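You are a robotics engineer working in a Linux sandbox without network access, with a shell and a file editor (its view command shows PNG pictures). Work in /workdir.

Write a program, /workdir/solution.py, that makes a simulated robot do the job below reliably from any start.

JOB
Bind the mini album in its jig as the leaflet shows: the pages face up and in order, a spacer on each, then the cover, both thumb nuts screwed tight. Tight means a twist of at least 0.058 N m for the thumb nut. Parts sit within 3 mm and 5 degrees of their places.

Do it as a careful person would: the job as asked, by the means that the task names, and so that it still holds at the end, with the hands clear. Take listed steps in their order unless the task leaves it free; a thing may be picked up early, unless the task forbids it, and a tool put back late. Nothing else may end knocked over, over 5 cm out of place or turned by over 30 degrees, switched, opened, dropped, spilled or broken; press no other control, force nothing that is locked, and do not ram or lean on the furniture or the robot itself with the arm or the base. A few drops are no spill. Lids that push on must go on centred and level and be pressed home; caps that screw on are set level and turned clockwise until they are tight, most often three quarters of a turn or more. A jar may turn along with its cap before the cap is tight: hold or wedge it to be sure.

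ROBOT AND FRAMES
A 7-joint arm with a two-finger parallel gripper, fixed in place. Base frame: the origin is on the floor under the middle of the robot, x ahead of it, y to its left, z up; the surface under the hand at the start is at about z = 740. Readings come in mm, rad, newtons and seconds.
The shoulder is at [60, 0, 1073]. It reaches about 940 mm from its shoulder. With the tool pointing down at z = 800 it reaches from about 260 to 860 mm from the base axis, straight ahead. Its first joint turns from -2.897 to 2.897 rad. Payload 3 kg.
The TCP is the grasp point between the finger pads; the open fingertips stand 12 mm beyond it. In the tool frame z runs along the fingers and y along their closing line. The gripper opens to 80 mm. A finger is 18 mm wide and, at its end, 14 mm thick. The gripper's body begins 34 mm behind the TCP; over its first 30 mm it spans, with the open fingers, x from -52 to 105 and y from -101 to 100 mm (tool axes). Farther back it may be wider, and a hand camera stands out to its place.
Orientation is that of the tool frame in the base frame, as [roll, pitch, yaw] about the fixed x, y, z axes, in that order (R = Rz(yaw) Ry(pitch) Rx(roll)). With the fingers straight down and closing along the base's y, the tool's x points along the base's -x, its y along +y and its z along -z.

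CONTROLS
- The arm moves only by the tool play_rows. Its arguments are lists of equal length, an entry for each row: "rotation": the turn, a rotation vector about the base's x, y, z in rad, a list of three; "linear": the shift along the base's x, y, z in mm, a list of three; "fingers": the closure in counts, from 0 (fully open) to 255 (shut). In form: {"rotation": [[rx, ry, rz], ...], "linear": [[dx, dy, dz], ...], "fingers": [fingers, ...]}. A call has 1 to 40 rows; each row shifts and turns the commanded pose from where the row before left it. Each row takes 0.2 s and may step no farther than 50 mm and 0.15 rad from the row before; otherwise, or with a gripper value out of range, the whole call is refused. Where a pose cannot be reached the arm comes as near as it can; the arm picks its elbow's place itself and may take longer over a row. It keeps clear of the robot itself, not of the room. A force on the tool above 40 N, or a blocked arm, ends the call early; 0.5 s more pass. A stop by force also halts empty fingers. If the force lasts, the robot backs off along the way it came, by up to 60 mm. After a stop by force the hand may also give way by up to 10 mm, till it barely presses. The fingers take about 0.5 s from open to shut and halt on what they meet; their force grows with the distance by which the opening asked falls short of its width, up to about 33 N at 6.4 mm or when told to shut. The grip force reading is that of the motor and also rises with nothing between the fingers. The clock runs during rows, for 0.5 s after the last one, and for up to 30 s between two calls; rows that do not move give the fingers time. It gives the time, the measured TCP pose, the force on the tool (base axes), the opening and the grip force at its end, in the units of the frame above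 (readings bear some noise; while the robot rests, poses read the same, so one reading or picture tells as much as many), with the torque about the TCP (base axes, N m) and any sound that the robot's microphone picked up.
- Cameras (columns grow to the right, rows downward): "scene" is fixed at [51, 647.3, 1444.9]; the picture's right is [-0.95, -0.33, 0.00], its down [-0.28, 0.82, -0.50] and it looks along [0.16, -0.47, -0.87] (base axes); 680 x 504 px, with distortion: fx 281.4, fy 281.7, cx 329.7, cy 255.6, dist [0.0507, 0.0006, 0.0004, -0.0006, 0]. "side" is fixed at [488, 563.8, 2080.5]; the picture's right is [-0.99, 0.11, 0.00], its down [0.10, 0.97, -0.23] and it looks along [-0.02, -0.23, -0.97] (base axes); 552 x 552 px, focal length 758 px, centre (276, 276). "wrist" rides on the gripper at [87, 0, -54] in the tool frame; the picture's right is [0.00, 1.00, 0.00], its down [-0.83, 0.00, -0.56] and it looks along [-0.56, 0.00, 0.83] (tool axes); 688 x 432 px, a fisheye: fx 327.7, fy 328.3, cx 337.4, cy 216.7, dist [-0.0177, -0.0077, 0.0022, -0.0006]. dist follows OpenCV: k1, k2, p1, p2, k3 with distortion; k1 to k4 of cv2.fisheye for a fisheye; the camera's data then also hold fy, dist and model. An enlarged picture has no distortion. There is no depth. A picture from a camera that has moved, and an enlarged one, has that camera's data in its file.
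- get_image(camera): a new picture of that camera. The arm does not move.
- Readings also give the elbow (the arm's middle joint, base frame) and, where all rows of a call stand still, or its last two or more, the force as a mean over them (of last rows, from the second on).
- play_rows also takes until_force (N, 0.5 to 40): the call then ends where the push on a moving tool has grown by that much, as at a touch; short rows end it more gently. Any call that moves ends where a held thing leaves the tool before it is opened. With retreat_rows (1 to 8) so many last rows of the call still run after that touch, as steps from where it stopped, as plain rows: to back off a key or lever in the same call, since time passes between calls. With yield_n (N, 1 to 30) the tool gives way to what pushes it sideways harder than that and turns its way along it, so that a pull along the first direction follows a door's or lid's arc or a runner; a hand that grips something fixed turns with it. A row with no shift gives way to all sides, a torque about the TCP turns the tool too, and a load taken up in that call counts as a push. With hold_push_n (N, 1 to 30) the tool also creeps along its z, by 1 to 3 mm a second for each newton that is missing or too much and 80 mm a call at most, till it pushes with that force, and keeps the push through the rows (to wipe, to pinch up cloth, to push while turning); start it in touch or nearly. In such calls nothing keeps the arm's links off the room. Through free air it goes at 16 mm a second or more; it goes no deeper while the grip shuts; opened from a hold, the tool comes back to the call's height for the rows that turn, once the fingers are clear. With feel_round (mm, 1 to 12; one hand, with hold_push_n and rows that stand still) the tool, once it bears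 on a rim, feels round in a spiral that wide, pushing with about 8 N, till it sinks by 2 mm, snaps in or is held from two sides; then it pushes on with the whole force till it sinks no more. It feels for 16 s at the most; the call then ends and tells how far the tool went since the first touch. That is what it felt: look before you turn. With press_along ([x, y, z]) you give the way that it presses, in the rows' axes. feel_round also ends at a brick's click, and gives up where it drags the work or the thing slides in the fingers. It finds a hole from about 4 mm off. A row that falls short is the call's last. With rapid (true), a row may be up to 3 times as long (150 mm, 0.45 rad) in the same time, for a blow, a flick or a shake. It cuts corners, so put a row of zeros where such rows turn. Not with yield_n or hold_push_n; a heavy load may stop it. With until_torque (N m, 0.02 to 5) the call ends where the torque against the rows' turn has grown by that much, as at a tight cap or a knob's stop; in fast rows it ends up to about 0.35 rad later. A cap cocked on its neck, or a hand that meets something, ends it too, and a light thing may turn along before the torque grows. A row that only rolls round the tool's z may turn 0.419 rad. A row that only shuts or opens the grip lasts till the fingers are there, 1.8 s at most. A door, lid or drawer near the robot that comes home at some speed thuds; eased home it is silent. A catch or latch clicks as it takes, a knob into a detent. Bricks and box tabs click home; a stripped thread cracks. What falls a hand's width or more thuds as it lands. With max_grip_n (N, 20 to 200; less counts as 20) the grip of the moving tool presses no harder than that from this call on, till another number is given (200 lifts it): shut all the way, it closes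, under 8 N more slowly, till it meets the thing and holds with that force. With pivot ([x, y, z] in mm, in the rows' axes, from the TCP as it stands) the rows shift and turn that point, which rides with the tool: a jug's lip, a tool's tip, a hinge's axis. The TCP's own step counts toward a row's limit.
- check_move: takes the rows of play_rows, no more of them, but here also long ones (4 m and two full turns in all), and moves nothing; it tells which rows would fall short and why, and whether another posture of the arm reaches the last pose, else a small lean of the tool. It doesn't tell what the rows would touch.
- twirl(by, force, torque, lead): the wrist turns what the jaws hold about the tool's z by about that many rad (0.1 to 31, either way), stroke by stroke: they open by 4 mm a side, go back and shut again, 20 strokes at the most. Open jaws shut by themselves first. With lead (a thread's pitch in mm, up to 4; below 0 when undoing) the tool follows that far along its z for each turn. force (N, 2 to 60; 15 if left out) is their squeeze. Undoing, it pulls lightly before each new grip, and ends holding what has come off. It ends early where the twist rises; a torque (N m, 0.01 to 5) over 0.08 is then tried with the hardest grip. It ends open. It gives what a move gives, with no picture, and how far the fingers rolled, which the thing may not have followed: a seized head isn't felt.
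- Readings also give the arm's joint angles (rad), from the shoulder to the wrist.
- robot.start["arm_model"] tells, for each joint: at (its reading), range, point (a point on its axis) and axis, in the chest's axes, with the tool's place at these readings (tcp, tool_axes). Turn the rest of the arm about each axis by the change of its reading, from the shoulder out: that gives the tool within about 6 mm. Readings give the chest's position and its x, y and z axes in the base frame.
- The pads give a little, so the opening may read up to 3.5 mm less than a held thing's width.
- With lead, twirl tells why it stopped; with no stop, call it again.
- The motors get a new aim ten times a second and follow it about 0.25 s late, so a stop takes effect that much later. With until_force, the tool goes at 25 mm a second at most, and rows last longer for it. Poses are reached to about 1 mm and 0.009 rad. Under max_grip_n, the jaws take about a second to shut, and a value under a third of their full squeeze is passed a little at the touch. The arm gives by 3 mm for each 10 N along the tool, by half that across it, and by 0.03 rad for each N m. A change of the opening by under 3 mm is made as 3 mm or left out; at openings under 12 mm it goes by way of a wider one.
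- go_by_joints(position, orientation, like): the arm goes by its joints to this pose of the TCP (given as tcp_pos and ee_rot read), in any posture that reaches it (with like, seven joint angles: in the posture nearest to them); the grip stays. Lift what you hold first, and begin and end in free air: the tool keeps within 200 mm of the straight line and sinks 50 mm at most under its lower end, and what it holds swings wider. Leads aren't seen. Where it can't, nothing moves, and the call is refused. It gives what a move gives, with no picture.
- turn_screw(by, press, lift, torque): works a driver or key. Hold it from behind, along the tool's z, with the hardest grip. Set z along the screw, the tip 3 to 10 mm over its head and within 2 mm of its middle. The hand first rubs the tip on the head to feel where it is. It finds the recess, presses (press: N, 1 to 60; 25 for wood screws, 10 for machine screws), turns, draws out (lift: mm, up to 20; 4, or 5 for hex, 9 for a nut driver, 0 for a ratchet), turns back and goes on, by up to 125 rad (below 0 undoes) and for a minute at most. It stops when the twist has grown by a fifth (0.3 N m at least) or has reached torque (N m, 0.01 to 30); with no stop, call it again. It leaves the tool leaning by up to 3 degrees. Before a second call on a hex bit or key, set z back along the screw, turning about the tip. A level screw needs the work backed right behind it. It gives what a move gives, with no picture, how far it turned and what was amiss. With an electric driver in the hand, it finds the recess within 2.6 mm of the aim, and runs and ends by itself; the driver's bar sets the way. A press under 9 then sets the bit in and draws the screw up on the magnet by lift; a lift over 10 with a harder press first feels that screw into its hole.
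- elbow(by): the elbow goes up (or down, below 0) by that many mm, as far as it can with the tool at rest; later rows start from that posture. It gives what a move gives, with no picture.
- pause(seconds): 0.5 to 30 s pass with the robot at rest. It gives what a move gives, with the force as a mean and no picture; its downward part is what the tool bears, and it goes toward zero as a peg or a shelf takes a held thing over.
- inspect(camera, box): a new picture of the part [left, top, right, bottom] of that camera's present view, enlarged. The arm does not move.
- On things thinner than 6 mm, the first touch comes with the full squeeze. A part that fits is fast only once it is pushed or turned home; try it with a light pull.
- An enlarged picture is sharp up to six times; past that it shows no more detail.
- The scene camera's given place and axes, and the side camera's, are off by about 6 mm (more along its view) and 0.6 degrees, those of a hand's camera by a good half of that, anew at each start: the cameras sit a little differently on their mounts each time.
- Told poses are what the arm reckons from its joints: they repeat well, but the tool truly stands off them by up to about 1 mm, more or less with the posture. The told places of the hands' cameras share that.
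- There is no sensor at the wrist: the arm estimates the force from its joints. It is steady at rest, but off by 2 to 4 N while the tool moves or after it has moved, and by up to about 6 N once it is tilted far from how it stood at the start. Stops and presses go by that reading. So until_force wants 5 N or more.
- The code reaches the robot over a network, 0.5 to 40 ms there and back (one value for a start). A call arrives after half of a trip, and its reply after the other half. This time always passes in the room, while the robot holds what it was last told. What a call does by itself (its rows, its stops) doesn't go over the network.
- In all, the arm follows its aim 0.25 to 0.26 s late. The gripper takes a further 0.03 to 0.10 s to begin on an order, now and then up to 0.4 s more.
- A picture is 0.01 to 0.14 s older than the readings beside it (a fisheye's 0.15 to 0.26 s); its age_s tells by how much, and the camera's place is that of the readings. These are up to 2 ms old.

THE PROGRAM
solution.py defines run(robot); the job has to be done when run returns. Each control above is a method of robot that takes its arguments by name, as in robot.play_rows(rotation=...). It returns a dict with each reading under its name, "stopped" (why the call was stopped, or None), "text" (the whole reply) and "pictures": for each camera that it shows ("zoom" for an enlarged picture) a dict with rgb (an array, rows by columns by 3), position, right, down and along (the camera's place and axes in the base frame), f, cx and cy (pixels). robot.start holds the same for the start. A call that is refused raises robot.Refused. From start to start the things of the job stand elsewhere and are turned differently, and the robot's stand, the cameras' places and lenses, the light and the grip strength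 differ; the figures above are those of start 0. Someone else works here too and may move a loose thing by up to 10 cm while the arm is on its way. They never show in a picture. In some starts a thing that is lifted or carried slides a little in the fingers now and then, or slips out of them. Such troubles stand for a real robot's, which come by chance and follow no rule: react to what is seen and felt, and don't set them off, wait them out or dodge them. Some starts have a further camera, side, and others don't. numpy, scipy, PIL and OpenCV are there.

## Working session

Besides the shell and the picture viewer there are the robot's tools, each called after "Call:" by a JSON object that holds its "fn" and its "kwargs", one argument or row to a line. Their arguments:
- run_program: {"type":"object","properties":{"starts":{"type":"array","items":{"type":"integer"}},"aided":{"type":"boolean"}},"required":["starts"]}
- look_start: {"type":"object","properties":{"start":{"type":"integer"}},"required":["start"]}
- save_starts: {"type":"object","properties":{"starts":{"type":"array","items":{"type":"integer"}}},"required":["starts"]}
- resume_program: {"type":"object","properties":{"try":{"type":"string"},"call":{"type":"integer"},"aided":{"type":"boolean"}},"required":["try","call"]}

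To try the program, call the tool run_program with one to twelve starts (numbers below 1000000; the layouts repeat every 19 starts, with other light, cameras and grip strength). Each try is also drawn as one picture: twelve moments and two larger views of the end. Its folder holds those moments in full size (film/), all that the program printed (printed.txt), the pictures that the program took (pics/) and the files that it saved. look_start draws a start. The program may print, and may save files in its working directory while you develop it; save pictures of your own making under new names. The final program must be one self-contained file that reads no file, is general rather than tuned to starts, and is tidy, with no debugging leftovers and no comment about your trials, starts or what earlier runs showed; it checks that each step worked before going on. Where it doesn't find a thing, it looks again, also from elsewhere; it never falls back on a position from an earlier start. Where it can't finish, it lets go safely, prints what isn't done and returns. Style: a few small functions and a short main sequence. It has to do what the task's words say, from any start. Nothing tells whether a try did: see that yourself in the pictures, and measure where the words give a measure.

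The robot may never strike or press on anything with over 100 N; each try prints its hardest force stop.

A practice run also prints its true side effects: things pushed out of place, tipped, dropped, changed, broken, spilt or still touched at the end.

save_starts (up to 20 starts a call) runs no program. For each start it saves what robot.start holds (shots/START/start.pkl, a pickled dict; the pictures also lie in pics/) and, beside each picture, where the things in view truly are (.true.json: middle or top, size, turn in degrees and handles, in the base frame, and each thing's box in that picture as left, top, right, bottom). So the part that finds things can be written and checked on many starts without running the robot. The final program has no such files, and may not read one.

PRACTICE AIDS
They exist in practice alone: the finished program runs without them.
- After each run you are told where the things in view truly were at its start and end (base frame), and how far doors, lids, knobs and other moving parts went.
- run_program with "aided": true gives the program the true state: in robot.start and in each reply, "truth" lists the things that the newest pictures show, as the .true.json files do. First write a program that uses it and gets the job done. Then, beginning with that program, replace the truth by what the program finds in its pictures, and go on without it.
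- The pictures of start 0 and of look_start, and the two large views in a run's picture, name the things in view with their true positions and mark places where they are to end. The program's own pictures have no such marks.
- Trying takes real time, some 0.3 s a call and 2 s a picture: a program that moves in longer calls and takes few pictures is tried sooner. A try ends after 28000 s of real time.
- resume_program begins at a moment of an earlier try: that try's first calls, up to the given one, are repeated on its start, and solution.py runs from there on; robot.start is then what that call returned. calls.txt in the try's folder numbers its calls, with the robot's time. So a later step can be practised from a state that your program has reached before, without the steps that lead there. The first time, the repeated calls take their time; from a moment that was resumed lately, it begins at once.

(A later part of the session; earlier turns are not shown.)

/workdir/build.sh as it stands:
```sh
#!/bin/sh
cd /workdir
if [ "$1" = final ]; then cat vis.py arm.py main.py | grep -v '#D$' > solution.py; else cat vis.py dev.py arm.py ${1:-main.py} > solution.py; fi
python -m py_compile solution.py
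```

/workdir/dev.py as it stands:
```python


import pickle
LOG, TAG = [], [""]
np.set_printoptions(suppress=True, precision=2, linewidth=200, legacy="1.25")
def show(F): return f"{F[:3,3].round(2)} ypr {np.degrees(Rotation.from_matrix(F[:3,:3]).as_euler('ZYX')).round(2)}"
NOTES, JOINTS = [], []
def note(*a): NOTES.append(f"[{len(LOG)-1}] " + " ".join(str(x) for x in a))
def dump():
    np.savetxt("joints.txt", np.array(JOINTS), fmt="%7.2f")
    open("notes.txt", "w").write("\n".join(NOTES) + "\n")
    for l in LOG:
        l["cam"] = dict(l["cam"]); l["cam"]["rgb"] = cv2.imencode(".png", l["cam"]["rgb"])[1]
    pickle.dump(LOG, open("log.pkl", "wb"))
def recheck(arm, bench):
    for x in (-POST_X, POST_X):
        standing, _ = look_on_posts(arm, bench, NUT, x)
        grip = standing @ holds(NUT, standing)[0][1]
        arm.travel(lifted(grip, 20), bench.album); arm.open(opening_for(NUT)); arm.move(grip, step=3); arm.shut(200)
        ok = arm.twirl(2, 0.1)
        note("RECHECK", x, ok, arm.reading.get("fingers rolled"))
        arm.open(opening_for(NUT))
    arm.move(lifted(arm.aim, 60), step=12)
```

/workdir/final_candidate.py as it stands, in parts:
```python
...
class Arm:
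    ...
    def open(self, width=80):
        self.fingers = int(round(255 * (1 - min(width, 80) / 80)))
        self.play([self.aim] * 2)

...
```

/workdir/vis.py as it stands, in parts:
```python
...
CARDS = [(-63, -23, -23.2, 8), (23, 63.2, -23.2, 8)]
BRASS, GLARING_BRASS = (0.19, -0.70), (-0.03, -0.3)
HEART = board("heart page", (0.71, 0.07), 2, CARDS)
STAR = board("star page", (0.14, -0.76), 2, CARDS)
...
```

Call:
{"fn": "run_program", "kwargs": {
  "starts": [211,214,215,216],
  "aided": true
}}

```text
start 211: the program ran to its end; ended at 1261 s after 496 calls; force stops 0; side effects: none; picture: runs/054_start211/film.png
truly, at the start (base frame, mm): heart page middle [262.0, 381.0, 755.0], turned -42.0 degrees; spacer strip middle [362.0, 169.0, 754.0], turned -41.0 degrees; star page middle [532.0, 13.0, 755.0], turned -54.0 degrees; spacer strip middle [384.0, 194.0, 754.0], turned -41.0 degrees; leaf page middle [199.0, 316.0, 755.0], turned -45.0 degrees; spacer strip middle [407.0, 220.0, 754.0], turned -41.0 degrees; butterfly page middle [672.0, 125.0, 755.0], turned -48.0 degrees; spacer strip middle [429.0, 245.0, 754.0], turned -41.0 degrees; flower page middle [324.0, 445.0, 755.0], turned -46.0 degrees; spacer strip middle [451.0, 271.0, 754.0], turned -41.0 degrees; album cover middle [602.0, 69.0, 753.0], turned -50.0 degrees; thumb nut middle [648.0, 286.0, 746.0], turned 63.0 degrees; thumb nut middle [497.0, 160.0, 746.0], turned 32.0 degrees; page rest middle [262.0, 381.0, 746.0], turned -44.0 degrees; album back middle [524.0, 293.0, 778.0], turned -45.0 degrees; spacer rest middle [407.0, 220.0, 746.0], turned -41.0 degrees
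truly, at the end (base frame, mm): heart page middle [525.0, 293.0, 762.0], turned -45.0 degrees; spacer strip middle [539.0, 308.0, 781.0], turned -46.0 degrees; star page middle [525.0, 293.0, 768.0], turned -46.0 degrees; spacer strip middle [539.0, 308.0, 775.0], turned -46.0 degrees; leaf page middle [525.0, 293.0, 774.0], turned -45.0 degrees; spacer strip middle [539.0, 308.0, 769.0], turned -46.0 degrees; butterfly page middle [524.0, 294.0, 780.0], turned -46.0 degrees; spacer strip middle [540.0, 308.0, 763.0], turned -46.0 degrees; flower page middle [525.0, 293.0, 785.0], turned -46.0 degrees; spacer strip middle [540.0, 308.0, 786.0], turned -46.0 degrees; album cover middle [525.0, 293.0, 790.0], turned -46.0 degrees; thumb nut middle [508.0, 340.0, 797.0], turned -98.0 degrees; thumb nut middle [571.0, 276.0, 797.0], turned -71.0 degrees; album back middle [524.0, 293.0, 778.0], turned -45.0 degrees; spacer rest middle [408.0, 218.0, 746.0], turned -43.0 degrees; page rest middle [602.0, 69.0, 746.0], turned -51.0 degrees
The thumb nut slipped out of the fingers; looking for it.
The thumb nut slipped out of the fingers; looking for it.

start 214: the program ran to its end; ended at 1175 s after 471 calls; force stops 0; side effects: none; picture: runs/054_start214/film.png
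truly, at the start (base frame, mm): heart page middle [218.0, 456.0, 755.0], turned -44.0 degrees; spacer strip middle [319.0, 201.0, 754.0], turned -32.0 degrees; star page middle [496.0, 78.0, 755.0], turned -43.0 degrees; spacer strip middle [337.0, 230.0, 754.0], turned -32.0 degrees; leaf page middle [154.0, 393.0, 755.0], turned -47.0 degrees; spacer strip middle [355.0, 259.0, 754.0], turned -32.0 degrees; butterfly page middle [612.0, 216.0, 755.0], turned -37.0 degrees; spacer strip middle [373.0, 287.0, 754.0], turned -32.0 degrees; flower page middle [283.0, 519.0, 755.0], turned -48.0 degrees; spacer strip middle [392.0, 316.0, 754.0], turned -32.0 degrees; album cover middle [554.0, 147.0, 753.0], turned -39.0 degrees; thumb nut middle [455.0, 451.0, 746.0], turned -90.0 degrees; thumb nut middle [540.0, 373.0, 746.0], turned -166.0 degrees; page rest middle [554.0, 147.0, 746.0], turned -40.0 degrees; spacer rest middle [355.0, 259.0, 746.0], turned -32.0 degrees; album back middle [453.0, 364.0, 778.0], turned -45.0 degrees
truly, at the end (base frame, mm): heart page middle [453.0, 365.0, 762.0], turned -45.0 degrees; spacer strip middle [468.0, 379.0, 786.0], turned -45.0 degrees; star page middle [453.0, 365.0, 768.0], turned -45.0 degrees; spacer strip middle [468.0, 380.0, 775.0], turned -45.0 degrees; leaf page middle [453.0, 365.0, 774.0], turned -45.0 degrees; spacer strip middle [468.0, 379.0, 769.0], turned -45.0 degrees; butterfly page middle [453.0, 365.0, 780.0], turned -45.0 degrees; spacer strip middle [468.0, 380.0, 763.0], turned -45.0 degrees; flower page middle [453.0, 365.0, 785.0], turned -45.0 degrees; spacer strip middle [468.0, 379.0, 781.0], turned -45.0 degrees; album cover middle [453.0, 365.0, 790.0], turned -45.0 degrees; thumb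 nut middle [436.0, 411.0, 797.0], turned -109.0 degrees; thumb nut middle [500.0, 348.0, 797.0], turned 156.0 degrees; album back middle [453.0, 365.0, 778.0], turned -45.0 degrees; spacer rest middle [355.0, 259.0, 746.0], turned -32.0 degrees; page rest middle [218.0, 456.0, 746.0], turned -46.0 degrees
The thumb nut slipped out of the fingers; looking for it.
The thumb nut slipped out of the fingers; looking for it.

start 215: the program ran to its end; ended at 1148 s after 463 calls; force stops 0; side effects: none; picture: runs/054_start215/film.png
truly, at the start (base frame, mm): heart page middle [397.0, -218.0, 755.0], turned -128.0 degrees; spacer strip middle [136.0, -322.0, 754.0], turned -145.0 degrees; star page middle [16.0, -493.0, 755.0], turned -143.0 degrees; spacer strip middle [155.0, -350.0, 754.0], turned -145.0 degrees; leaf page middle [329.0, -160.0, 755.0], turned -131.0 degrees; spacer strip middle [175.0, -378.0, 754.0], turned -145.0 degrees; butterfly page middle [131.0, -632.0, 755.0], turned -137.0 degrees; spacer strip middle [194.0, -406.0, 754.0], turned -145.0 degrees; flower page middle [466.0, -276.0, 755.0], turned -132.0 degrees; spacer strip middle [214.0, -433.0, 754.0], turned -145.0 degrees; album cover middle [73.0, -562.0, 753.0], turned -139.0 degrees; thumb nut middle [296.0, -292.0, 746.0], turned -112.0 degrees; thumb nut middle [218.0, -669.0, 746.0], turned -121.0 degrees; page rest middle [397.0, -218.0, 746.0], turned -130.0 degrees; album back middle [293.0, -453.0, 778.0], turned -135.0 degrees; spacer rest middle [175.0, -378.0, 746.0], turned -145.0 degrees
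truly, at the end (base frame, mm): heart page middle [293.0, -453.0, 762.0], turned -135.0 degrees; spacer strip middle [308.0, -468.0, 781.0], turned -135.0 degrees; star page middle [293.0, -453.0, 768.0], turned -135.0 degrees; spacer strip middle [308.0, -468.0, 775.0], turned -135.0 degrees; leaf page middle [293.0, -453.0, 774.0], turned -134.0 degrees; spacer strip middle [308.0, -468.0, 769.0], turned -135.0 degrees; butterfly page middle [293.0, -453.0, 780.0], turned -134.0 degrees; spacer strip middle [308.0, -468.0, 763.0], turned -135.0 degrees; flower page middle [293.0, -453.0, 785.0], turned -134.0 degrees; spacer strip middle [308.0, -468.0, 786.0], turned -135.0 degrees; album cover middle [293.0, -453.0, 790.0], turned -135.0 degrees; thumb nut middle [276.0, -500.0, 797.0], turned 167.0 degrees; thumb nut middle [340.0, -436.0, 797.0], turned 141.0 degrees; album back middle [293.0, -453.0, 778.0], turned -135.0 degrees; spacer rest middle [175.0, -378.0, 746.0], turned -145.0 degrees; page rest middle [72.0, -563.0, 746.0], turned -140.0 degrees
The thumb nut slipped out of the fingers; looking for it.
The thumb nut slipped out of the fingers; looking for it.

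start 216: the program ran to its end; ended at 1258 s after 498 calls; force stops 0; side effects: none; picture: runs/054_start216/film.png
truly, at the start (base frame, mm): heart page middle [223.0, 452.0, 755.0], turned -40.0 degrees; spacer strip middle [306.0, 208.0, 754.0], turned -28.0 degrees; star page middle [464.0, 85.0, 755.0], turned -48.0 degrees; spacer strip middle [322.0, 238.0, 754.0], turned -28.0 degrees; leaf page middle [164.0, 385.0, 755.0], turned -43.0 degrees; spacer strip middle [338.0, 268.0, 754.0], turned -28.0 degrees; butterfly page middle [592.0, 211.0, 755.0], turned -42.0 degrees; spacer strip middle [354.0, 298.0, 754.0], turned -28.0 degrees; flower page middle [283.0, 519.0, 755.0], turned -44.0 degrees; spacer strip middle [370.0, 328.0, 754.0], turned -28.0 degrees; album cover middle [528.0, 148.0, 753.0], turned -44.0 degrees; thumb nut middle [500.0, 436.0, 746.0], turned 55.0 degrees; thumb nut middle [642.0, 118.0, 746.0], turned 124.0 degrees; page rest middle [223.0, 452.0, 746.0], turned -42.0 degrees; spacer rest middle [338.0, 268.0, 746.0], turned -28.0 degrees; album back middle [453.0, 364.0, 778.0], turned -45.0 degrees
truly, at the end (base frame, mm): heart page middle [453.0, 364.0, 762.0], turned -45.0 degrees; spacer strip middle [468.0, 378.0, 786.0], turned -45.0 degrees; star page middle [453.0, 364.0, 768.0], turned -45.0 degrees; spacer strip middle [468.0, 378.0, 775.0], turned -45.0 degrees; leaf page middle [453.0, 364.0, 774.0], turned -45.0 degrees; spacer strip middle [468.0, 378.0, 769.0], turned -45.0 degrees; butterfly page middle [453.0, 364.0, 780.0], turned -45.0 degrees; spacer strip middle [468.0, 379.0, 763.0], turned -45.0 degrees; flower page middle [453.0, 363.0, 785.0], turned -45.0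 degrees; spacer strip middle [468.0, 379.0, 781.0], turned -45.0 degrees; album cover middle [453.0, 364.0, 790.0], turned -45.0 degrees; thumb nut middle [437.0, 410.0, 797.0], turned -12.0 degrees; thumb nut middle [500.0, 347.0, 797.0], turned -130.0 degrees; album back middle [453.0, 364.0, 778.0], turned -45.0 degrees; spacer rest middle [338.0, 268.0, 746.0], turned -28.0 degrees; page rest middle [529.0, 147.0, 746.0], turned -45.0 degrees
The thumb nut slipped out of the fingers; looking for it.
The thumb nut slipped out of the fingers; looking for it.
```

```bash
cd /workdir && grep -c slid runs/054_start211/notes.txt; ./build.sh final && wc -l solution.py && awk 'length>120{print FILENAME": "FNR}' solution.py; grep -n -E '\bnote\(|TAG|LOG|#D|JOINTS|pickle|open\("|truth|show\(' solution.py; python -m pyflakes solution.py 2>&1 | head; python - <<'EOF'
import ast,re
src=open('/workdir/solution.py').read(); t=ast.parse(src)
names=[n.name for n in ast.walk(t) if isinstance(n,(ast.FunctionDef,ast.ClassDef))]
for n in t.body:
    if isinstance(n,ast.Assign):
        for x in ast.walk(n.targets[0]):
            if isinstance(x,ast.Name): names.append(x.id)
    if isinstance(n,(ast.Import,ast.ImportFrom)): names+= [a.asname or a.name for a in n.names]
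print('unused',[n for n in names if len(re.findall(r'\b'+n+r'\b',src))<2])
print(sorted([(n.end_lineno-n.lineno+1,n.name) for n in ast.walk(t) if isinstance(n,ast.FunctionDef)])[-6:])
EOF
grep -n '#' solution.py | cut -c1-140; diff final_candidate.py solution.py | grep -c '^[<>]'
```

```text
1
1089 solution.py
python3.13: No module named pyflakes
unused ['run', '__str__']
[(19, 'lie_of_nut'), (19, 'sightings'), (22, 'fetch'), (24, 'leaflet_points'), (26, 'thread_on'), (28, 'match_edges')]
22:# The posts and the jig's pins, measured from the middle of the album back's top face.
26:# ---- Geometry ----
75:# ---- The shapes and colours of the parts ----
150:# ---- Seeing ----
245:# How far a fit may stray from its guess: along x, y and z in mm, and about them in rad.
251:# On the stack a spacer's wall is in shade and a nut's wall mirrors the cover, so their top faces are matched.
471:# ---- Moving ----
628:# ---- The job ----
636:# Below their threads the posts are wider; a part that circles on its way down finds its way over that step.
156
```

```bash
cd /workdir && python - <<'EOF'
s=open('vis.py').read()
a='''BRASS, GLARING_BRASS = (0.19, -0.70), (-0.03, -0.3)
'''
assert a in s
s=s.replace(a,'''# Colours are given as log R/G and log B/G. Brass that mirrors the lamp turns a pale yellow.
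'''+a)
open('vis.py','w').write(s)
EOF
./build.sh final && awk 'length>120{print FILENAME": "FNR}' solution.py; md5sum solution.py; tail -32 solution.py
```

```text
51a4209de81e01d9b2408d9196eb7b55  solution.py
    """Tightening one nut eases the other, so they are tightened in turn until one no longer moves.
    The fingers can roll a little on a nut that stands still, which the later rounds allow for."""
    for count, x in enumerate(4 * (-POST_X, POST_X)):
        if add_nut(arm, bench, x, bench.seat(NUT, x=x)) < (0.15 if count < 3 else 0.6):
            return
    raise Unfinished("the thumb nuts do not stay tight")


def stand_clear(arm):
    """Lowers what the fingers still hold until it touches, lets go and raises the hand."""
    with suppress(Slipped, arm.robot.Refused):
        if arm.fingers == 255:
            arm.move(lifted(arm.aim, TABLE + FINGERTIP - arm.aim[2, 3]), step=3, until_force=6)
    with suppress(Slipped, arm.robot.Refused):
        arm.open(arm.reading["width"] + 8)
        arm.move(lifted(arm.aim, 60), step=12)


def run(robot):
    arm, left = Arm(robot), [part.name for part in (*ORDER, NUT, NUT)] + ["last tightening of both nuts"]
    try:
        bench = survey(arm)
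        for part in ORDER:
            add_layer(arm, bench, part)
            left.pop(0)
        for x in (-POST_X, POST_X):
            add_nut(arm, bench, x)
            left.pop(0)
        even_up(arm, bench)
    except (Unfinished, robot.Refused) as trouble:
        stand_clear(arm)
        print(f"Stopped: {trouble}. Not done:", ", ".join(left))
```

Call:
{"fn": "run_program", "kwargs": {
  "starts": [235,236,237,238,239,240,241,242,243,244,245,246]
}}

```text
start 235: the program ran to its end; ended at 996 s after 373 calls; force stops 0; side effects: none; picture: runs/055_start235/film.png
truly, at the start (base frame, mm): heart page middle [223.0, 452.0, 755.0], turned -40.0 degrees; spacer strip middle [306.0, 208.0, 754.0], turned -28.0 degrees; star page middle [464.0, 85.0, 755.0], turned -48.0 degrees; spacer strip middle [322.0, 238.0, 754.0], turned -28.0 degrees; leaf page middle [164.0, 385.0, 755.0], turned -43.0 degrees; spacer strip middle [338.0, 268.0, 754.0], turned -28.0 degrees; butterfly page middle [592.0, 211.0, 755.0], turned -42.0 degrees; spacer strip middle [354.0, 298.0, 754.0], turned -28.0 degrees; flower page middle [283.0, 519.0, 755.0], turned -44.0 degrees; spacer strip middle [370.0, 328.0, 754.0], turned -28.0 degrees; album cover middle [528.0, 148.0, 753.0], turned -44.0 degrees; thumb nut middle [500.0, 436.0, 746.0], turned 55.0 degrees; thumb nut middle [642.0, 118.0, 746.0], turned 124.0 degrees; page rest middle [528.0, 148.0, 746.0], turned -45.0 degrees; spacer rest middle [338.0, 268.0, 746.0], turned -28.0 degrees; album back middle [453.0, 364.0, 778.0], turned -45.0 degrees
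truly, at the end (base frame, mm): heart page middle [454.0, 364.0, 762.0], turned -46.0 degrees; spacer strip middle [468.0, 378.0, 786.0], turned -45.0 degrees; star page middle [454.0, 364.0, 768.0], turned -45.0 degrees; spacer strip middle [468.0, 379.0, 781.0], turned -45.0 degrees; leaf page middle [454.0, 364.0, 774.0], turned -45.0 degrees; spacer strip middle [468.0, 379.0, 769.0], turned -45.0 degrees; butterfly page middle [454.0, 364.0, 780.0], turned -45.0 degrees; spacer strip middle [468.0, 379.0, 763.0], turned -45.0 degrees; flower page middle [454.0, 364.0, 785.0], turned -45.0 degrees; spacer strip middle [468.0, 378.0, 775.0], turned -45.0 degrees; album cover middle [453.0, 364.0, 790.0], turned -45.0 degrees; thumb nut middle [437.0, 411.0, 797.0], turned -119.0 degrees; thumb nut middle [500.0, 347.0, 797.0], turned 53.0 degrees; album back middle [453.0, 364.0, 778.0], turned -45.0 degrees; spacer rest middle [338.0, 268.0, 746.0], turned -28.0 degrees; page rest middle [528.0, 148.0, 746.0], turned -45.0 degrees

start 236: the program ran to its end; ended at 1024 s after 391 calls; force stops 0; side effects: none; picture: runs/055_start236/film.png
truly, at the start (base frame, mm): heart page middle [441.0, 444.0, 755.0], turned -35.0 degrees; spacer strip middle [502.0, 153.0, 754.0], turned -23.0 degrees; star page middle [636.0, 36.0, 755.0], turned -56.0 degrees; spacer strip middle [515.0, 185.0, 754.0], turned -23.0 degrees; leaf page middle [388.0, 372.0, 755.0], turned -38.0 degrees; spacer strip middle [528.0, 216.0, 754.0], turned -23.0 degrees; butterfly page middle [779.0, 146.0, 755.0], turned -50.0 degrees; spacer strip middle [542.0, 247.0, 754.0], turned -23.0 degrees; flower page middle [495.0, 516.0, 755.0], turned -39.0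 degrees; spacer strip middle [555.0, 279.0, 754.0], turned -23.0 degrees; album cover middle [708.0, 91.0, 753.0], turned -52.0 degrees; thumb nut middle [739.0, 359.0, 746.0], turned -83.0 degrees; thumb nut middle [824.0, 221.0, 746.0], turned -60.0 degrees; page rest middle [441.0, 444.0, 746.0], turned -37.0 degrees; spacer rest middle [528.0, 216.0, 746.0], turned -23.0 degrees; album back middle [630.0, 329.0, 778.0], turned -45.0 degrees
truly, at the end (base frame, mm): heart page middle [630.0, 329.0, 762.0], turned -45.0 degrees; spacer strip middle [645.0, 343.0, 786.0], turned -45.0 degrees; star page middle [630.0, 329.0, 768.0], turned -45.0 degrees; spacer strip middle [645.0, 343.0, 781.0], turned -45.0 degrees; leaf page middle [630.0, 329.0, 774.0], turned -44.0 degrees; spacer strip middle [645.0, 344.0, 775.0], turned -45.0 degrees; butterfly page middle [630.0, 329.0, 780.0], turned -45.0 degrees; spacer strip middle [645.0, 344.0, 763.0], turned -44.0 degrees; flower page middle [630.0, 329.0, 785.0], turned -45.0 degrees; spacer strip middle [645.0, 343.0, 769.0], turned -45.0 degrees; album cover middle [630.0, 328.0, 790.0], turned -45.0 degrees; thumb nut middle [613.0, 375.0, 797.0], turned 111.0 degrees; thumb nut middle [677.0, 312.0, 797.0], turned 135.0 degrees; album back middle [630.0, 329.0, 778.0], turned -45.0 degrees; spacer rest middle [528.0, 216.0, 746.0], turned -23.0 degrees; page rest middle [441.0, 444.0, 746.0], turned -37.0 degrees
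The thumb nut slipped out of the fingers; looking for it.

start 237: the program ran to its end; ended at 960 s after 351 calls; force stops 0; side effects: none; picture: runs/055_start237/film.png
truly, at the start (base frame, mm): heart page middle [355.0, -269.0, 755.0], turned -121.0 degrees; spacer strip middle [127.0, -330.0, 754.0], turned -146.0 degrees; star page middle [-30.0, -481.0, 755.0], turned -141.0 degrees; spacer strip middle [146.0, -358.0, 754.0], turned -146.0 degrees; leaf page middle [279.0, -220.0, 755.0], turned -124.0 degrees; spacer strip middle [166.0, -386.0, 754.0], turned -146.0 degrees; butterfly page middle [92.0, -614.0, 755.0], turned -135.0 degrees; spacer strip middle [185.0, -414.0, 754.0], turned -146.0 degrees; flower page middle [430.0, -317.0, 755.0], turned -125.0 degrees; spacer strip middle [204.0, -443.0, 754.0], turned -146.0 degrees; album cover middle [31.0, -548.0, 753.0], turned -137.0 degrees; thumb nut middle [277.0, -560.0, 746.0], turned -158.0 degrees; thumb nut middle [229.0, -668.0, 746.0], turned 22.0 degrees; page rest middle [31.0, -548.0, 746.0], turned -138.0 degrees; spacer rest middle [166.0, -386.0, 746.0], turned -146.0 degrees
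truly, at the end (base frame, mm): heart page middle [257.0, -489.0, 762.0], turned -135.0 degrees; spacer strip middle [272.0, -504.0, 781.0], turned -135.0 degrees; star page middle [257.0, -489.0, 768.0], turned -135.0 degrees; spacer strip middle [272.0, -504.0, 775.0], turned -135.0 degrees; leaf page middle [257.0, -489.0, 774.0], turned -135.0 degrees; spacer strip middle [272.0, -504.0, 769.0], turned -135.0 degrees; butterfly page middle [257.0, -489.0, 780.0], turned -135.0 degrees; spacer strip middle [272.0, -504.0, 763.0], turned -135.0 degrees; flower page middle [257.0, -489.0, 785.0], turned -135.0 degrees; spacer strip middle [272.0, -503.0, 786.0], turned -135.0 degrees; album cover middle [257.0, -488.0, 790.0], turned -135.0 degrees; thumb nut middle [304.0, -472.0, 797.0], turned 44.0 degrees; thumb nut middle [240.0, -535.0, 797.0], turned -126.0 degrees; album back middle [257.0, -489.0, 778.0], turned -135.0 degrees; spacer rest middle [165.0, -386.0, 746.0], turned -146.0 degrees; page rest middle [31.0, -548.0, 746.0], turned -138.0 degrees

start 238: the program ran to its end; ended at 973 s after 361 calls; force stops 0; side effects: none; picture: runs/055_start238/film.png
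truly, at the start (base frame, mm): heart page middle [444.0, 59.0, 755.0], turned -93.0 degrees; spacer strip middle [298.0, -128.0, 754.0], turned -93.0 degrees; star page middle [369.0, -379.0, 755.0], turned -90.0 degrees; spacer strip middle [332.0, -130.0, 754.0], turned -93.0 degrees; leaf page middle [354.0, 67.0, 755.0], turned -96.0 degrees; spacer strip middle [366.0, -132.0, 754.0], turned -93.0 degrees; butterfly page middle [548.0, -371.0, 755.0], turned -84.0 degrees; spacer strip middle [400.0, -134.0, 754.0], turned -93.0 degrees; flower page middle [533.0, 51.0, 755.0], turned -97.0 degrees; spacer strip middle [434.0, -136.0, 754.0], turned -93.0 degrees; album cover middle [458.0, -375.0, 753.0], turned -86.0 degrees; thumb nut middle [680.0, 111.0, 746.0], turned -61.0 degrees; thumb nut middle [620.0, -68.0, 746.0], turned 85.0 degrees; album back middle [528.0, -163.0, 778.0], turned -90.0 degrees; spacer rest middle [366.0, -132.0, 746.0], turned -93.0 degrees; page rest middle [458.0, -375.0, 746.0], turned -87.0 degrees
truly, at the end (base frame, mm): heart page middle [528.0, -162.0, 762.0], turned -89.0 degrees; spacer strip middle [549.0, -163.0, 786.0], turned -90.0 degrees; star page middle [528.0, -162.0, 768.0], turned -90.0 degrees; spacer strip middle [549.0, -162.0, 781.0], turned -90.0 degrees; leaf page middle [528.0, -162.0, 774.0], turned -90.0 degrees; spacer strip middle [549.0, -162.0, 775.0], turned -90.0 degrees; butterfly page middle [528.0, -162.0, 780.0], turned -89.0 degrees; spacer strip middle [549.0, -162.0, 769.0], turned -90.0 degrees; flower page middle [528.0, -163.0, 785.0], turned -90.0 degrees; spacer strip middle [549.0, -162.0, 763.0], turned -90.0 degrees; album cover middle [528.0, -163.0, 790.0], turned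 -90.0 degrees; thumb nut middle [549.0, -207.0, 797.0], turned -154.0 degrees; thumb nut middle [549.0, -117.0, 797.0], turned -97.0 degrees; album back middle [528.0, -163.0, 778.0], turned -90.0 degrees; spacer rest middle [366.0, -132.0, 746.0], turned -93.0 degrees; page rest middle [458.0, -375.0, 746.0], turned -87.0 degrees

start 239: the program ran to its end; ended at 972 s after 350 calls; force stops 0; side effects: none; picture: runs/055_start239/film.png
truly, at the start (base frame, mm): heart page middle [408.0, 21.0, 755.0], turned -81.0 degrees; spacer strip middle [313.0, -175.0, 754.0], turned -82.0 degrees; star page middle [320.0, -450.0, 755.0], turned -87.0 degrees; spacer strip middle [347.0, -170.0, 754.0], turned -82.0 degrees; leaf page middle [319.0, 10.0, 755.0], turned -84.0 degrees; spacer strip middle [380.0, -166.0, 754.0], turned -82.0 degrees; butterfly page middle [499.0, -430.0, 755.0], turned -81.0 degrees; spacer strip middle [414.0, -161.0, 754.0], turned -82.0 degrees; flower page middle [497.0, 31.0, 755.0], turned -85.0 degrees; spacer strip middle [448.0, -157.0, 754.0], turned -82.0 degrees; album cover middle [410.0, -440.0, 753.0], turned -83.0 degrees; thumb nut middle [617.0, -266.0, 746.0], turned 136.0 degrees; thumb nut middle [461.0, -276.0, 746.0], turned -70.0 degrees; page rest middle [408.0, 21.0, 746.0], turned -83.0 degrees; spacer rest middle [380.0, -166.0, 746.0], turned -82.0 degrees; album back middle [528.0, -213.0, 778.0], turned -90.0 degrees
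truly, at the end (base frame, mm): heart page middle [528.0, -213.0, 762.0], turned -90.0 degrees; spacer strip middle [548.0, -214.0, 786.0], turned -90.0 degrees; star page middle [528.0, -213.0, 768.0], turned -90.0 degrees; spacer strip middle [548.0, -214.0, 781.0], turned -90.0 degrees; leaf page middle [528.0, -213.0, 774.0], turned -90.0 degrees; spacer strip middle [548.0, -213.0, 775.0], turned -90.0 degrees; butterfly page middle [528.0, -214.0, 780.0], turned -90.0 degrees; spacer strip middle [548.0, -213.0, 763.0], turned -90.0 degrees; flower page middle [528.0, -214.0, 785.0], turned -90.0 degrees; spacer strip middle [548.0, -213.0, 769.0], turned -90.0 degrees; album cover middle [528.0, -214.0, 790.0], turned -90.0 degrees; thumb nut middle [549.0, -258.0, 797.0], turned -32.0 degrees; thumb nut middle [549.0, -168.0, 797.0], turned 102.0 degrees; album back middle [528.0, -213.0, 778.0], turned -90.0 degrees; spacer rest middle [380.0, -166.0, 746.0], turned -82.0 degrees; page rest middle [410.0, -440.0, 746.0], turned -84.0 degrees

start 240: the program ran to its end; ended at 995 s after 367 calls; force stops 0; side effects: none; picture: runs/055_start240/film.png
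truly, at the start (base frame, mm): heart page middle [244.0, 491.0, 755.0], turned -43.0 degrees; spacer strip middle [359.0, 151.0, 754.0], turned -22.0 degrees; star page middle [495.0, 59.0, 755.0], turned -47.0 degrees; spacer strip middle [371.0, 183.0, 754.0], turned -22.0 degrees; leaf page middle [180.0, 427.0, 755.0], turned -46.0 degrees; spacer strip middle [384.0, 214.0, 754.0], turned -22.0 degrees; butterfly page middle [620.0, 188.0, 755.0], turned -41.0 degrees; spacer strip middle [396.0, 246.0, 754.0], turned -22.0 degrees; flower page middle [307.0, 555.0, 755.0], turned -47.0 degrees; spacer strip middle [409.0, 278.0, 754.0], turned -22.0 degrees; album cover middle [558.0, 124.0, 753.0], turned -43.0 degrees; thumb nut middle [486.0, 470.0, 746.0], turned -115.0 degrees; thumb nut middle [711.0, 389.0, 746.0], turned -80.0 degrees; spacer rest middle [384.0, 214.0, 746.0], turned -22.0 degrees; page rest middle [558.0, 124.0, 746.0], turned -44.0 degrees; album back middle [453.0, 364.0, 778.0], turned -45.0 degrees
truly, at the end (base frame, mm): heart page middle [453.0, 364.0, 762.0], turned -45.0 degrees; spacer strip middle [468.0, 378.0, 786.0], turned -45.0 degrees; star page middle [453.0, 364.0, 768.0], turned -45.0 degrees; spacer strip middle [468.0, 378.0, 781.0], turned -45.0 degrees; leaf page middle [453.0, 363.0, 774.0], turned -45.0 degrees; spacer strip middle [468.0, 378.0, 775.0], turned -45.0 degrees; butterfly page middle [453.0, 364.0, 780.0], turned -45.0 degrees; spacer strip middle [468.0, 378.0, 769.0], turned -45.0 degrees; flower page middle [453.0, 363.0, 785.0], turned -45.0 degrees; spacer strip middle [468.0, 378.0, 763.0], turned -45.0 degrees; album cover middle [453.0, 363.0, 790.0], turned -45.0 degrees; thumb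 nut middle [436.0, 410.0, 797.0], turned 64.0 degrees; thumb nut middle [500.0, 347.0, 797.0], turned 18.0 degrees; album back middle [453.0, 364.0, 778.0], turned -45.0 degrees; spacer rest middle [384.0, 214.0, 746.0], turned -22.0 degrees; page rest middle [558.0, 124.0, 746.0], turned -44.0 degrees

start 241: the program ran to its end; ended at 1005 s after 374 calls; force stops 0; side effects: none; picture: runs/055_start241/film.png
truly, at the start (base frame, mm): heart page middle [271.0, 460.0, 755.0], turned -51.0 degrees; spacer strip middle [302.0, 237.0, 754.0], turned -46.0 degrees; star page middle [462.0, 80.0, 755.0], turned -50.0 degrees; spacer strip middle [326.0, 261.0, 754.0], turned -46.0 degrees; leaf page middle [199.0, 406.0, 755.0], turned -54.0 degrees; spacer strip middle [351.0, 284.0, 754.0], turned -46.0 degrees; butterfly page middle [594.0, 202.0, 755.0], turned -44.0 degrees; spacer strip middle [375.0, 308.0, 754.0], turned -46.0 degrees; flower page middle [344.0, 514.0, 755.0], turned -55.0 degrees; spacer strip middle [400.0, 332.0, 754.0], turned -46.0 degrees; album cover middle [528.0, 141.0, 753.0], turned -46.0 degrees; thumb nut middle [547.0, 438.0, 746.0], turned 33.0 degrees; thumb nut middle [509.0, 421.0, 746.0], turned -65.0 degrees; page rest middle [271.0, 460.0, 746.0], turned -53.0 degrees; spacer rest middle [350.0, 284.0, 746.0], turned -46.0 degrees; album back middle [453.0, 364.0, 778.0], turned -45.0 degrees
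truly, at the end (base frame, mm): heart page middle [454.0, 364.0, 762.0], turned -45.0 degrees; spacer strip middle [468.0, 379.0, 781.0], turned -46.0 degrees; star page middle [453.0, 364.0, 768.0], turned -45.0 degrees; spacer strip middle [468.0, 379.0, 775.0], turned -46.0 degrees; leaf page middle [454.0, 364.0, 774.0], turned -45.0 degrees; spacer strip middle [468.0, 379.0, 769.0], turned -45.0 degrees; butterfly page middle [453.0, 364.0, 780.0], turned -46.0 degrees; spacer strip middle [468.0, 379.0, 763.0], turned -45.0 degrees; flower page middle [454.0, 364.0, 785.0], turned -45.0 degrees; spacer strip middle [469.0, 379.0, 786.0], turned -45.0 degrees; album cover middle [454.0, 364.0, 790.0], turned -46.0 degrees; thumb nut middle [500.0, 347.0, 797.0], turned -128.0 degrees; thumb nut middle [437.0, 411.0, 797.0], turned 138.0 degrees; album back middle [453.0, 364.0, 778.0], turned -45.0 degrees; spacer rest middle [350.0, 284.0, 746.0], turned -46.0 degrees; page rest middle [528.0, 141.0, 746.0], turned -47.0 degrees

start 242: the program ran to its end; ended at 981 s after 351 calls; force stops 0; side effects: none; picture: runs/055_start242/film.png
truly, at the start (base frame, mm): heart page middle [387.0, 378.0, 755.0], turned -44.0 degrees; spacer strip middle [368.0, 148.0, 754.0], turned -56.0 degrees; star page middle [639.0, 22.0, 755.0], turned -47.0 degrees; spacer strip middle [396.0, 167.0, 754.0], turned -56.0 degrees; leaf page middle [322.0, 315.0, 755.0], turned -47.0 degrees; spacer strip middle [424.0, 186.0, 754.0], turned -56.0 degrees; butterfly page middle [764.0, 151.0, 755.0], turned -41.0 degrees; spacer strip middle [452.0, 205.0, 754.0], turned -56.0 degrees; flower page middle [451.0, 440.0, 755.0], turned -48.0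 degrees; spacer strip middle [480.0, 225.0, 754.0], turned -56.0 degrees; album cover middle [702.0, 86.0, 753.0], turned -43.0 degrees; thumb nut middle [245.0, 379.0, 746.0], turned -103.0 degrees; thumb nut middle [540.0, 110.0, 746.0], turned 158.0 degrees; page rest middle [387.0, 378.0, 746.0], turned -46.0 degrees; album back middle [559.0, 258.0, 778.0], turned -45.0 degrees; spacer rest middle [424.0, 186.0, 746.0], turned -56.0 degrees
truly, at the end (base frame, mm): heart page middle [560.0, 258.0, 762.0], turned -46.0 degrees; spacer strip middle [574.0, 272.0, 786.0], turned -45.0 degrees; star page middle [559.0, 258.0, 768.0], turned -46.0 degrees; spacer strip middle [574.0, 272.0, 781.0], turned -45.0 degrees; leaf page middle [560.0, 258.0, 774.0], turned -45.0 degrees; spacer strip middle [574.0, 272.0, 775.0], turned -45.0 degrees; butterfly page middle [559.0, 258.0, 780.0], turned -45.0 degrees; spacer strip middle [574.0, 272.0, 769.0], turned -45.0 degrees; flower page middle [560.0, 258.0, 785.0], turned -45.0 degrees; spacer strip middle [574.0, 273.0, 763.0], turned -45.0 degrees; album cover middle [559.0, 257.0, 790.0], turned -45.0 degrees; thumb nut middle [606.0, 241.0, 797.0], turned 25.0 degrees; thumb nut middle [543.0, 305.0, 797.0], turned -22.0 degrees; album back middle [559.0, 258.0, 778.0], turned -45.0 degrees; spacer rest middle [424.0, 186.0, 746.0], turned -56.0 degrees; page rest middle [702.0, 86.0, 746.0], turned -44.0 degrees

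start 243: the program ran to its end; ended at 1080 s after 405 calls; force stops 0; side effects: none; picture: runs/055_start243/film.png
truly, at the start (base frame, mm): heart page middle [383.0, -209.0, 755.0], turned -139.0 degrees; spacer strip middle [174.0, -274.0, 754.0], turned -127.0 degrees; star page middle [10.0, -488.0, 755.0], turned -141.0 degrees; spacer strip middle [202.0, -295.0, 754.0], turned -127.0 degrees; leaf page middle [326.0, -140.0, 755.0], turned -142.0 degrees; spacer strip middle [229.0, -315.0, 754.0], turned -127.0 degrees; butterfly page middle [131.0, -621.0, 755.0], turned -135.0 degrees; spacer strip middle [256.0, -336.0, 754.0], turned -127.0 degrees; flower page middle [440.0, -279.0, 755.0], turned -143.0 degrees; spacer strip middle [283.0, -357.0, 754.0], turned -127.0 degrees; album cover middle [71.0, -554.0, 753.0], turned -137.0 degrees; thumb nut middle [307.0, -540.0, 746.0], turned -48.0 degrees; thumb nut middle [106.0, -351.0, 746.0], turned 149.0 degrees; page rest middle [71.0, -554.0, 746.0], turned -138.0 degrees; spacer rest middle [229.0, -315.0, 746.0], turned -127.0 degrees; album back middle [293.0, -453.0, 778.0], turned -135.0 degrees
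truly, at the end (base frame, mm): heart page middle [293.0, -453.0, 762.0], turned -135.0 degrees; spacer strip middle [308.0, -468.0, 786.0], turned -135.0 degrees; star page middle [293.0, -453.0, 768.0], turned -135.0 degrees; spacer strip middle [308.0, -468.0, 781.0], turned -135.0 degrees; leaf page middle [293.0, -453.0, 774.0], turned -135.0 degrees; spacer strip middle [308.0, -468.0, 775.0], turned -135.0 degrees; butterfly page middle [293.0, -453.0, 780.0], turned -135.0 degrees; spacer strip middle [308.0, -468.0, 763.0], turned -135.0 degrees; flower page middle [293.0, -453.0, 785.0], turned -135.0 degrees; spacer strip middle [308.0, -468.0, 769.0], turned -135.0 degrees; album cover middle [293.0, -453.0, 790.0], turned -135.0 degrees; thumb nut middle [276.0, -500.0, 797.0], turned 126.0 degrees; thumb nut middle [340.0, -436.0, 797.0], turned 8.0 degrees; album back middle [293.0, -453.0, 778.0], turned -135.0 degrees; spacer rest middle [229.0, -315.0, 746.0], turned -127.0 degrees; page rest middle [71.0, -554.0, 746.0], turned -138.0 degrees
The star page slipped out of the fingers; looking for it.
The flower page slipped out of the fingers; looking for it.

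start 244: the program ran to its end; ended at 419 s after 191 calls; force stops 0; side effects: none; picture: runs/055_start244/film.png
truly, at the start (base frame, mm): heart page middle [445.0, 432.0, 755.0], turned -27.0 degrees; spacer strip middle [471.0, 156.0, 754.0], turned -34.0 degrees; star page middle [620.0, 52.0, 755.0], turned -53.0 degrees; spacer strip middle [490.0, 185.0, 754.0], turned -34.0 degrees; leaf page middle [401.0, 354.0, 755.0], turned -30.0 degrees; spacer strip middle [509.0, 213.0, 754.0], turned -34.0 degrees; butterfly page middle [758.0, 167.0, 755.0], turned -47.0 degrees; spacer strip middle [528.0, 241.0, 754.0], turned -34.0 degrees; flower page middle [488.0, 511.0, 755.0], turned -31.0 degrees; spacer strip middle [546.0, 270.0, 754.0], turned -34.0 degrees; album cover middle [689.0, 110.0, 753.0], turned -49.0 degrees; thumb nut middle [636.0, 457.0, 746.0], turned 44.0 degrees; thumb nut middle [734.0, 384.0, 746.0], turned 55.0 degrees; page rest middle [445.0, 432.0, 746.0], turned -29.0 degrees
truly, at the end (base frame, mm): heart page middle [631.0, 330.0, 762.0], turned -45.0 degrees; spacer strip middle [471.0, 156.0, 754.0], turned -34.0 degrees; star page middle [622.0, 329.0, 783.0], turned -58.0 degrees; spacer strip middle [490.0, 185.0, 754.0], turned -34.0 degrees; leaf page middle [401.0, 354.0, 755.0], turned -30.0 degrees; spacer strip middle [509.0, 213.0, 754.0], turned -34.0 degrees; butterfly page middle [758.0, 167.0, 755.0], turned -47.0 degrees; spacer strip middle [528.0, 241.0, 754.0], turned -34.0 degrees; flower page middle [488.0, 511.0, 755.0], turned -31.0 degrees; spacer strip middle [645.0, 344.0, 763.0], turned -45.0 degrees; album cover middle [689.0, 110.0, 753.0], turned -49.0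 degrees; thumb nut middle [636.0, 457.0, 746.0], turned 44.0 degrees; thumb nut middle [734.0, 384.0, 746.0], turned 55.0 degrees; album back middle [630.0, 329.0, 778.0], turned -45.0 degrees; spacer rest middle [509.0, 213.0, 746.0], turned -34.0 degrees; page rest middle [445.0, 432.0, 746.0], turned -29.0 degrees
The star page slipped out of the fingers; looking for it.
Stopped: no star page could be found and taken. Not done: star page, spacer strip, leaf page, spacer strip, butterfly page, spacer strip, flower page, spacer strip, album cover, thumb nut, thumb nut, last tightening of both nuts

start 245: the program ran to its end; ended at 964 s after 355 calls; force stops 0; side effects: none; picture: runs/055_start245/film.png
truly, at the start (base frame, mm): heart page middle [378.0, 542.0, 755.0], turned -52.0 degrees; spacer strip middle [408.0, 242.0, 754.0], turned -42.0 degrees; star page middle [595.0, 122.0, 755.0], turned -47.0 degrees; spacer strip middle [431.0, 267.0, 754.0], turned -42.0 degrees; leaf page middle [305.0, 489.0, 755.0], turned -55.0 degrees; spacer strip middle [454.0, 293.0, 754.0], turned -42.0 degrees; butterfly page middle [720.0, 252.0, 755.0], turned -41.0 degrees; spacer strip middle [476.0, 318.0, 754.0], turned -42.0 degrees; flower page middle [451.0, 595.0, 755.0], turned -56.0 degrees; spacer strip middle [499.0, 343.0, 754.0], turned -42.0 degrees; album cover middle [658.0, 187.0, 753.0], turned -43.0 degrees; thumb nut middle [528.0, 519.0, 746.0], turned -30.0 degrees; thumb nut middle [458.0, 446.0, 746.0], turned -109.0 degrees; spacer rest middle [454.0, 293.0, 746.0], turned -42.0 degrees; page rest middle [658.0, 187.0, 746.0], turned -44.0 degrees; album back middle [559.0, 400.0, 778.0], turned -45.0 degrees
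truly, at the end (base frame, mm): heart page middle [560.0, 399.0, 762.0], turned -45.0 degrees; spacer strip middle [574.0, 414.0, 786.0], turned -45.0 degrees; star page middle [559.0, 399.0, 768.0], turned -45.0 degrees; spacer strip middle [574.0, 414.0, 781.0], turned -45.0 degrees; leaf page middle [560.0, 399.0, 774.0], turned -45.0 degrees; spacer strip middle [574.0, 414.0, 775.0], turned -45.0 degrees; butterfly page middle [560.0, 399.0, 780.0], turned -45.0 degrees; spacer strip middle [574.0, 414.0, 769.0], turned -45.0 degrees; flower page middle [559.0, 399.0, 785.0], turned -45.0 degrees; spacer strip middle [574.0, 414.0, 763.0], turned -45.0 degrees; album cover middle [559.0, 399.0, 790.0], turned -45.0 degrees; thumb nut middle [542.0, 446.0, 797.0], turned 132.0 degrees; thumb nut middle [606.0, 383.0, 797.0], turned 143.0 degrees; album back middle [560.0, 399.0, 778.0], turned -45.0 degrees; spacer rest middle [454.0, 293.0, 746.0], turned -42.0 degrees; page rest middle [378.0, 542.0, 746.0], turned -54.0 degrees

start 246: the program ran to its end; ended at 960 s after 350 calls; force stops 0; side effects: none; picture: runs/055_start246/film.png
truly, at the start (base frame, mm): heart page middle [382.0, 455.0, 755.0], turned -56.0 degrees; spacer strip middle [421.0, 144.0, 754.0], turned -41.0 degrees; star page middle [590.0, 36.0, 755.0], turned -53.0 degrees; spacer strip middle [444.0, 170.0, 754.0], turned -41.0 degrees; leaf page middle [306.0, 407.0, 755.0], turned -59.0 degrees; spacer strip middle [466.0, 195.0, 754.0], turned -41.0 degrees; butterfly page middle [729.0, 151.0, 755.0], turned -47.0 degrees; spacer strip middle [489.0, 221.0, 754.0], turned -41.0 degrees; flower page middle [458.0, 502.0, 755.0], turned -60.0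 degrees; spacer strip middle [511.0, 246.0, 754.0], turned -41.0 degrees; album cover middle [660.0, 93.0, 753.0], turned -49.0 degrees; thumb nut middle [619.0, 402.0, 746.0], turned 36.0 degrees; thumb nut middle [782.0, 210.0, 746.0], turned -19.0 degrees; spacer rest middle [466.0, 195.0, 746.0], turned -41.0 degrees; page rest middle [660.0, 93.0, 746.0], turned -50.0 degrees
truly, at the end (base frame, mm): heart page middle [559.0, 329.0, 762.0], turned -45.0 degrees; spacer strip middle [574.0, 343.0, 786.0], turned -45.0 degrees; star page middle [559.0, 329.0, 768.0], turned -45.0 degrees; spacer strip middle [574.0, 343.0, 781.0], turned -45.0 degrees; leaf page middle [559.0, 329.0, 774.0], turned -45.0 degrees; spacer strip middle [574.0, 343.0, 775.0], turned -45.0 degrees; butterfly page middle [560.0, 328.0, 780.0], turned -45.0 degrees; spacer strip middle [574.0, 343.0, 769.0], turned -45.0 degrees; flower page middle [559.0, 328.0, 785.0], turned -45.0 degrees; spacer strip middle [574.0, 343.0, 763.0], turned -45.0 degrees; album cover middle [559.0, 328.0, 790.0], turned -45.0 degrees; thumb nut middle [606.0, 312.0, 797.0], turned -155.0 degrees; thumb nut middle [542.0, 375.0, 797.0], turned -82.0 degrees; album back middle [559.0, 328.0, 778.0], turned -45.0 degrees; spacer rest middle [466.0, 195.0, 746.0], turned -41.0 degrees; leaflet middle [735.0, 491.0, 873.0], turned -41.0 degrees
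```

View /workdir/runs/055_start244/film.png

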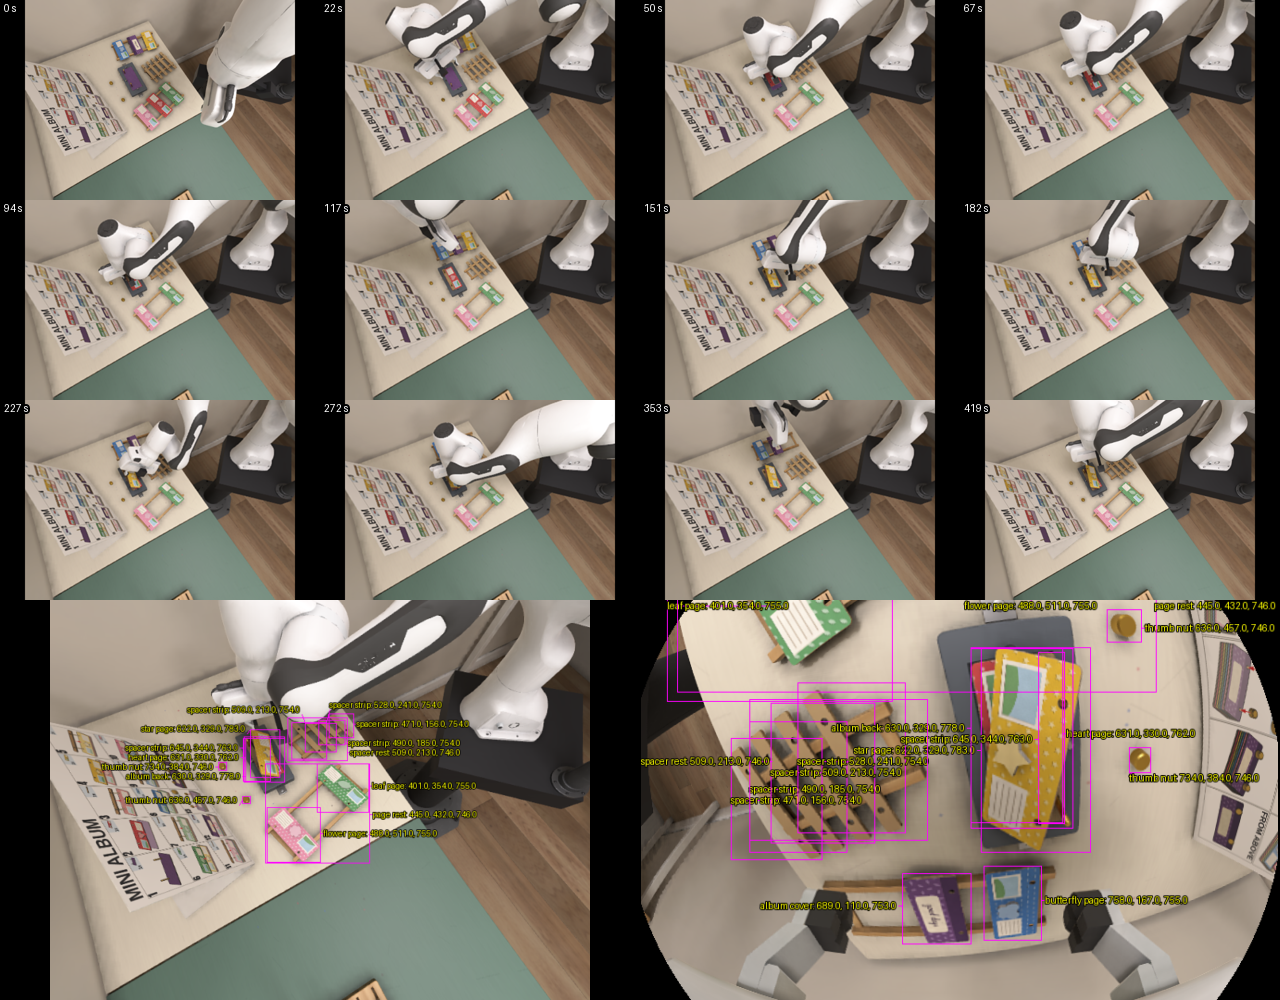

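```bash
cd /workdir && cp solution.py final_candidate.py; for f in vis main arm; do cp $f.py ${f}_v055.py; done; ls runs/055_start244/pics | tr '\n' ' '; awk '$1>=60' runs/055_start244/calls.txt | cut -c1-150 | sed -n 1,150p | awk 'NR<=75'
```

```text
000_scene.json 000_scene.png 000_side.json 000_side.png 000_wrist.json 000_wrist.png 002_wrist.json 002_wrist.png 005_wrist.json 005_wrist.png 007_wrist.json 007_wrist.png 009_zoom.json 009_zoom.png 012_zoom.json 012_zoom.png 014_zoom.json 014_zoom.png 017_zoom.json 017_zoom.png 019_zoom.json 019_zoom.png 021_zoom.json 021_zoom.png 025_wrist.json 025_wrist.png 028_zoom.json 028_zoom.png 037_zoom.json 037_zoom.png 039_zoom.json 039_zoom.png 042_zoom.json 042_zoom.png 046_zoom.json 046_zoom.png 053_zoom.json 053_zoom.png 056_wrist.json 056_wrist.png 059_zoom.json 059_zoom.png 068_zoom.json 068_zoom.png 070_zoom.json 070_zoom.png 072_zoom.json 072_zoom.png 076_zoom.json 076_zoom.png 083_zoom.json 083_zoom.png 086_wrist.json 086_wrist.png 088_zoom.json 088_zoom.png 101_zoom.json 101_zoom.png 103_wrist.json 103_wrist.png 106_zoom.json 106_zoom.png 114_wrist.json 114_wrist.png 117_zoom.json 117_zoom.png 125_wrist.json 125_wrist.png 137_wrist.json 137_wrist.png 139_zoom.json 139_zoom.png 147_wrist.json 147_wrist.png 150_zoom.json 150_zoom.png 158_wrist.json 158_wrist.png 168_wrist.json 168_wrist.png 171_zoom.json 171_zoom.png 178_wrist.json 178_wrist.png 181_zoom.json 181_zoom.png 188_wrist.json 188_wrist.png 199_wrist.json 199_wrist.png 201_zoom.json 201_zoom.png 209_wrist.json 209_wrist.png 211_zoom.json 211_zoom.png 218_wrist.json 218_wrist.png 60 104.9 s play_rows
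61 104.9 s inspect
62 107.5 s play_rows
63 108.4 s play_rows
64 109.9 s play_rows
65 113.4 s play_rows
66 114.7 s play_rows
67 114.7 s inspect
68 117.3 s play_rows
69 117.3 s get_image
70 122.9 s play_rows
71 122.9 s inspect
72 124.1 s play_rows
73 129.4 s play_rows
74 130.8 s play_rows
75 132.7 s play_rows
76 135.3 s play_rows
77 136.4 s play_rows
78 137.3 s play_rows
79 140.8 s play_rows
80 141.9 s play_rows
81 141.9 s inspect
82 144.8 s play_rows
83 144.8 s get_image
84 150.9 s play_rows
85 150.9 s inspect
86 152.6 s play_rows
87 157.7 s play_rows
88 158.6 s play_rows
89 160.7 s play_rows
90 161.8 s play_rows
91 166.3 s play_rows
92 166.3 s get_image
93 172.5 s play_rows
94 172.5 s inspect
95 174.2 s play_rows
96 179.1 s play_rows
97 180.0 s play_rows
98 182.1 s play_rows
99 183.2 s play_rows
100 187.7 s play_rows
101 187.8 s get_image
102 193.4 s play_rows
103 197.3 s play_rows
104 203.7 s play_rows
105 204.8 s play_rows
106 207.3 s play_rows
107 209.4 s play_rows
108 211.1 s play_rows
109 215.1 s play_rows
110 215.1 s get_image
111 220.7 s play_rows
112 220.7 s inspect
113 222.6 s play_rows
114 227.2 s play_rows
115 228.1 s play_rows
116 230.2 s play_rows
117 231.3 s play_rows
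118 235.8 s play_rows
119 235.8 s get_image
120 241.6 s play_rows
121 241.6 s inspect
122 243.0 s play_rows
123 247.6 s play_rows
124 248.5 s play_rows
125 250.6 s play_rows
126 251.7 s play_rows
127 256.2 s play_rows
128 256.3 s get_image
129 262.1 s play_rows
130 266.2 s play_rows
131 272.2 s play_rows
132 273.4 s play_rows
133 275.9 s play_rows
134 278.0 s play_rows
```

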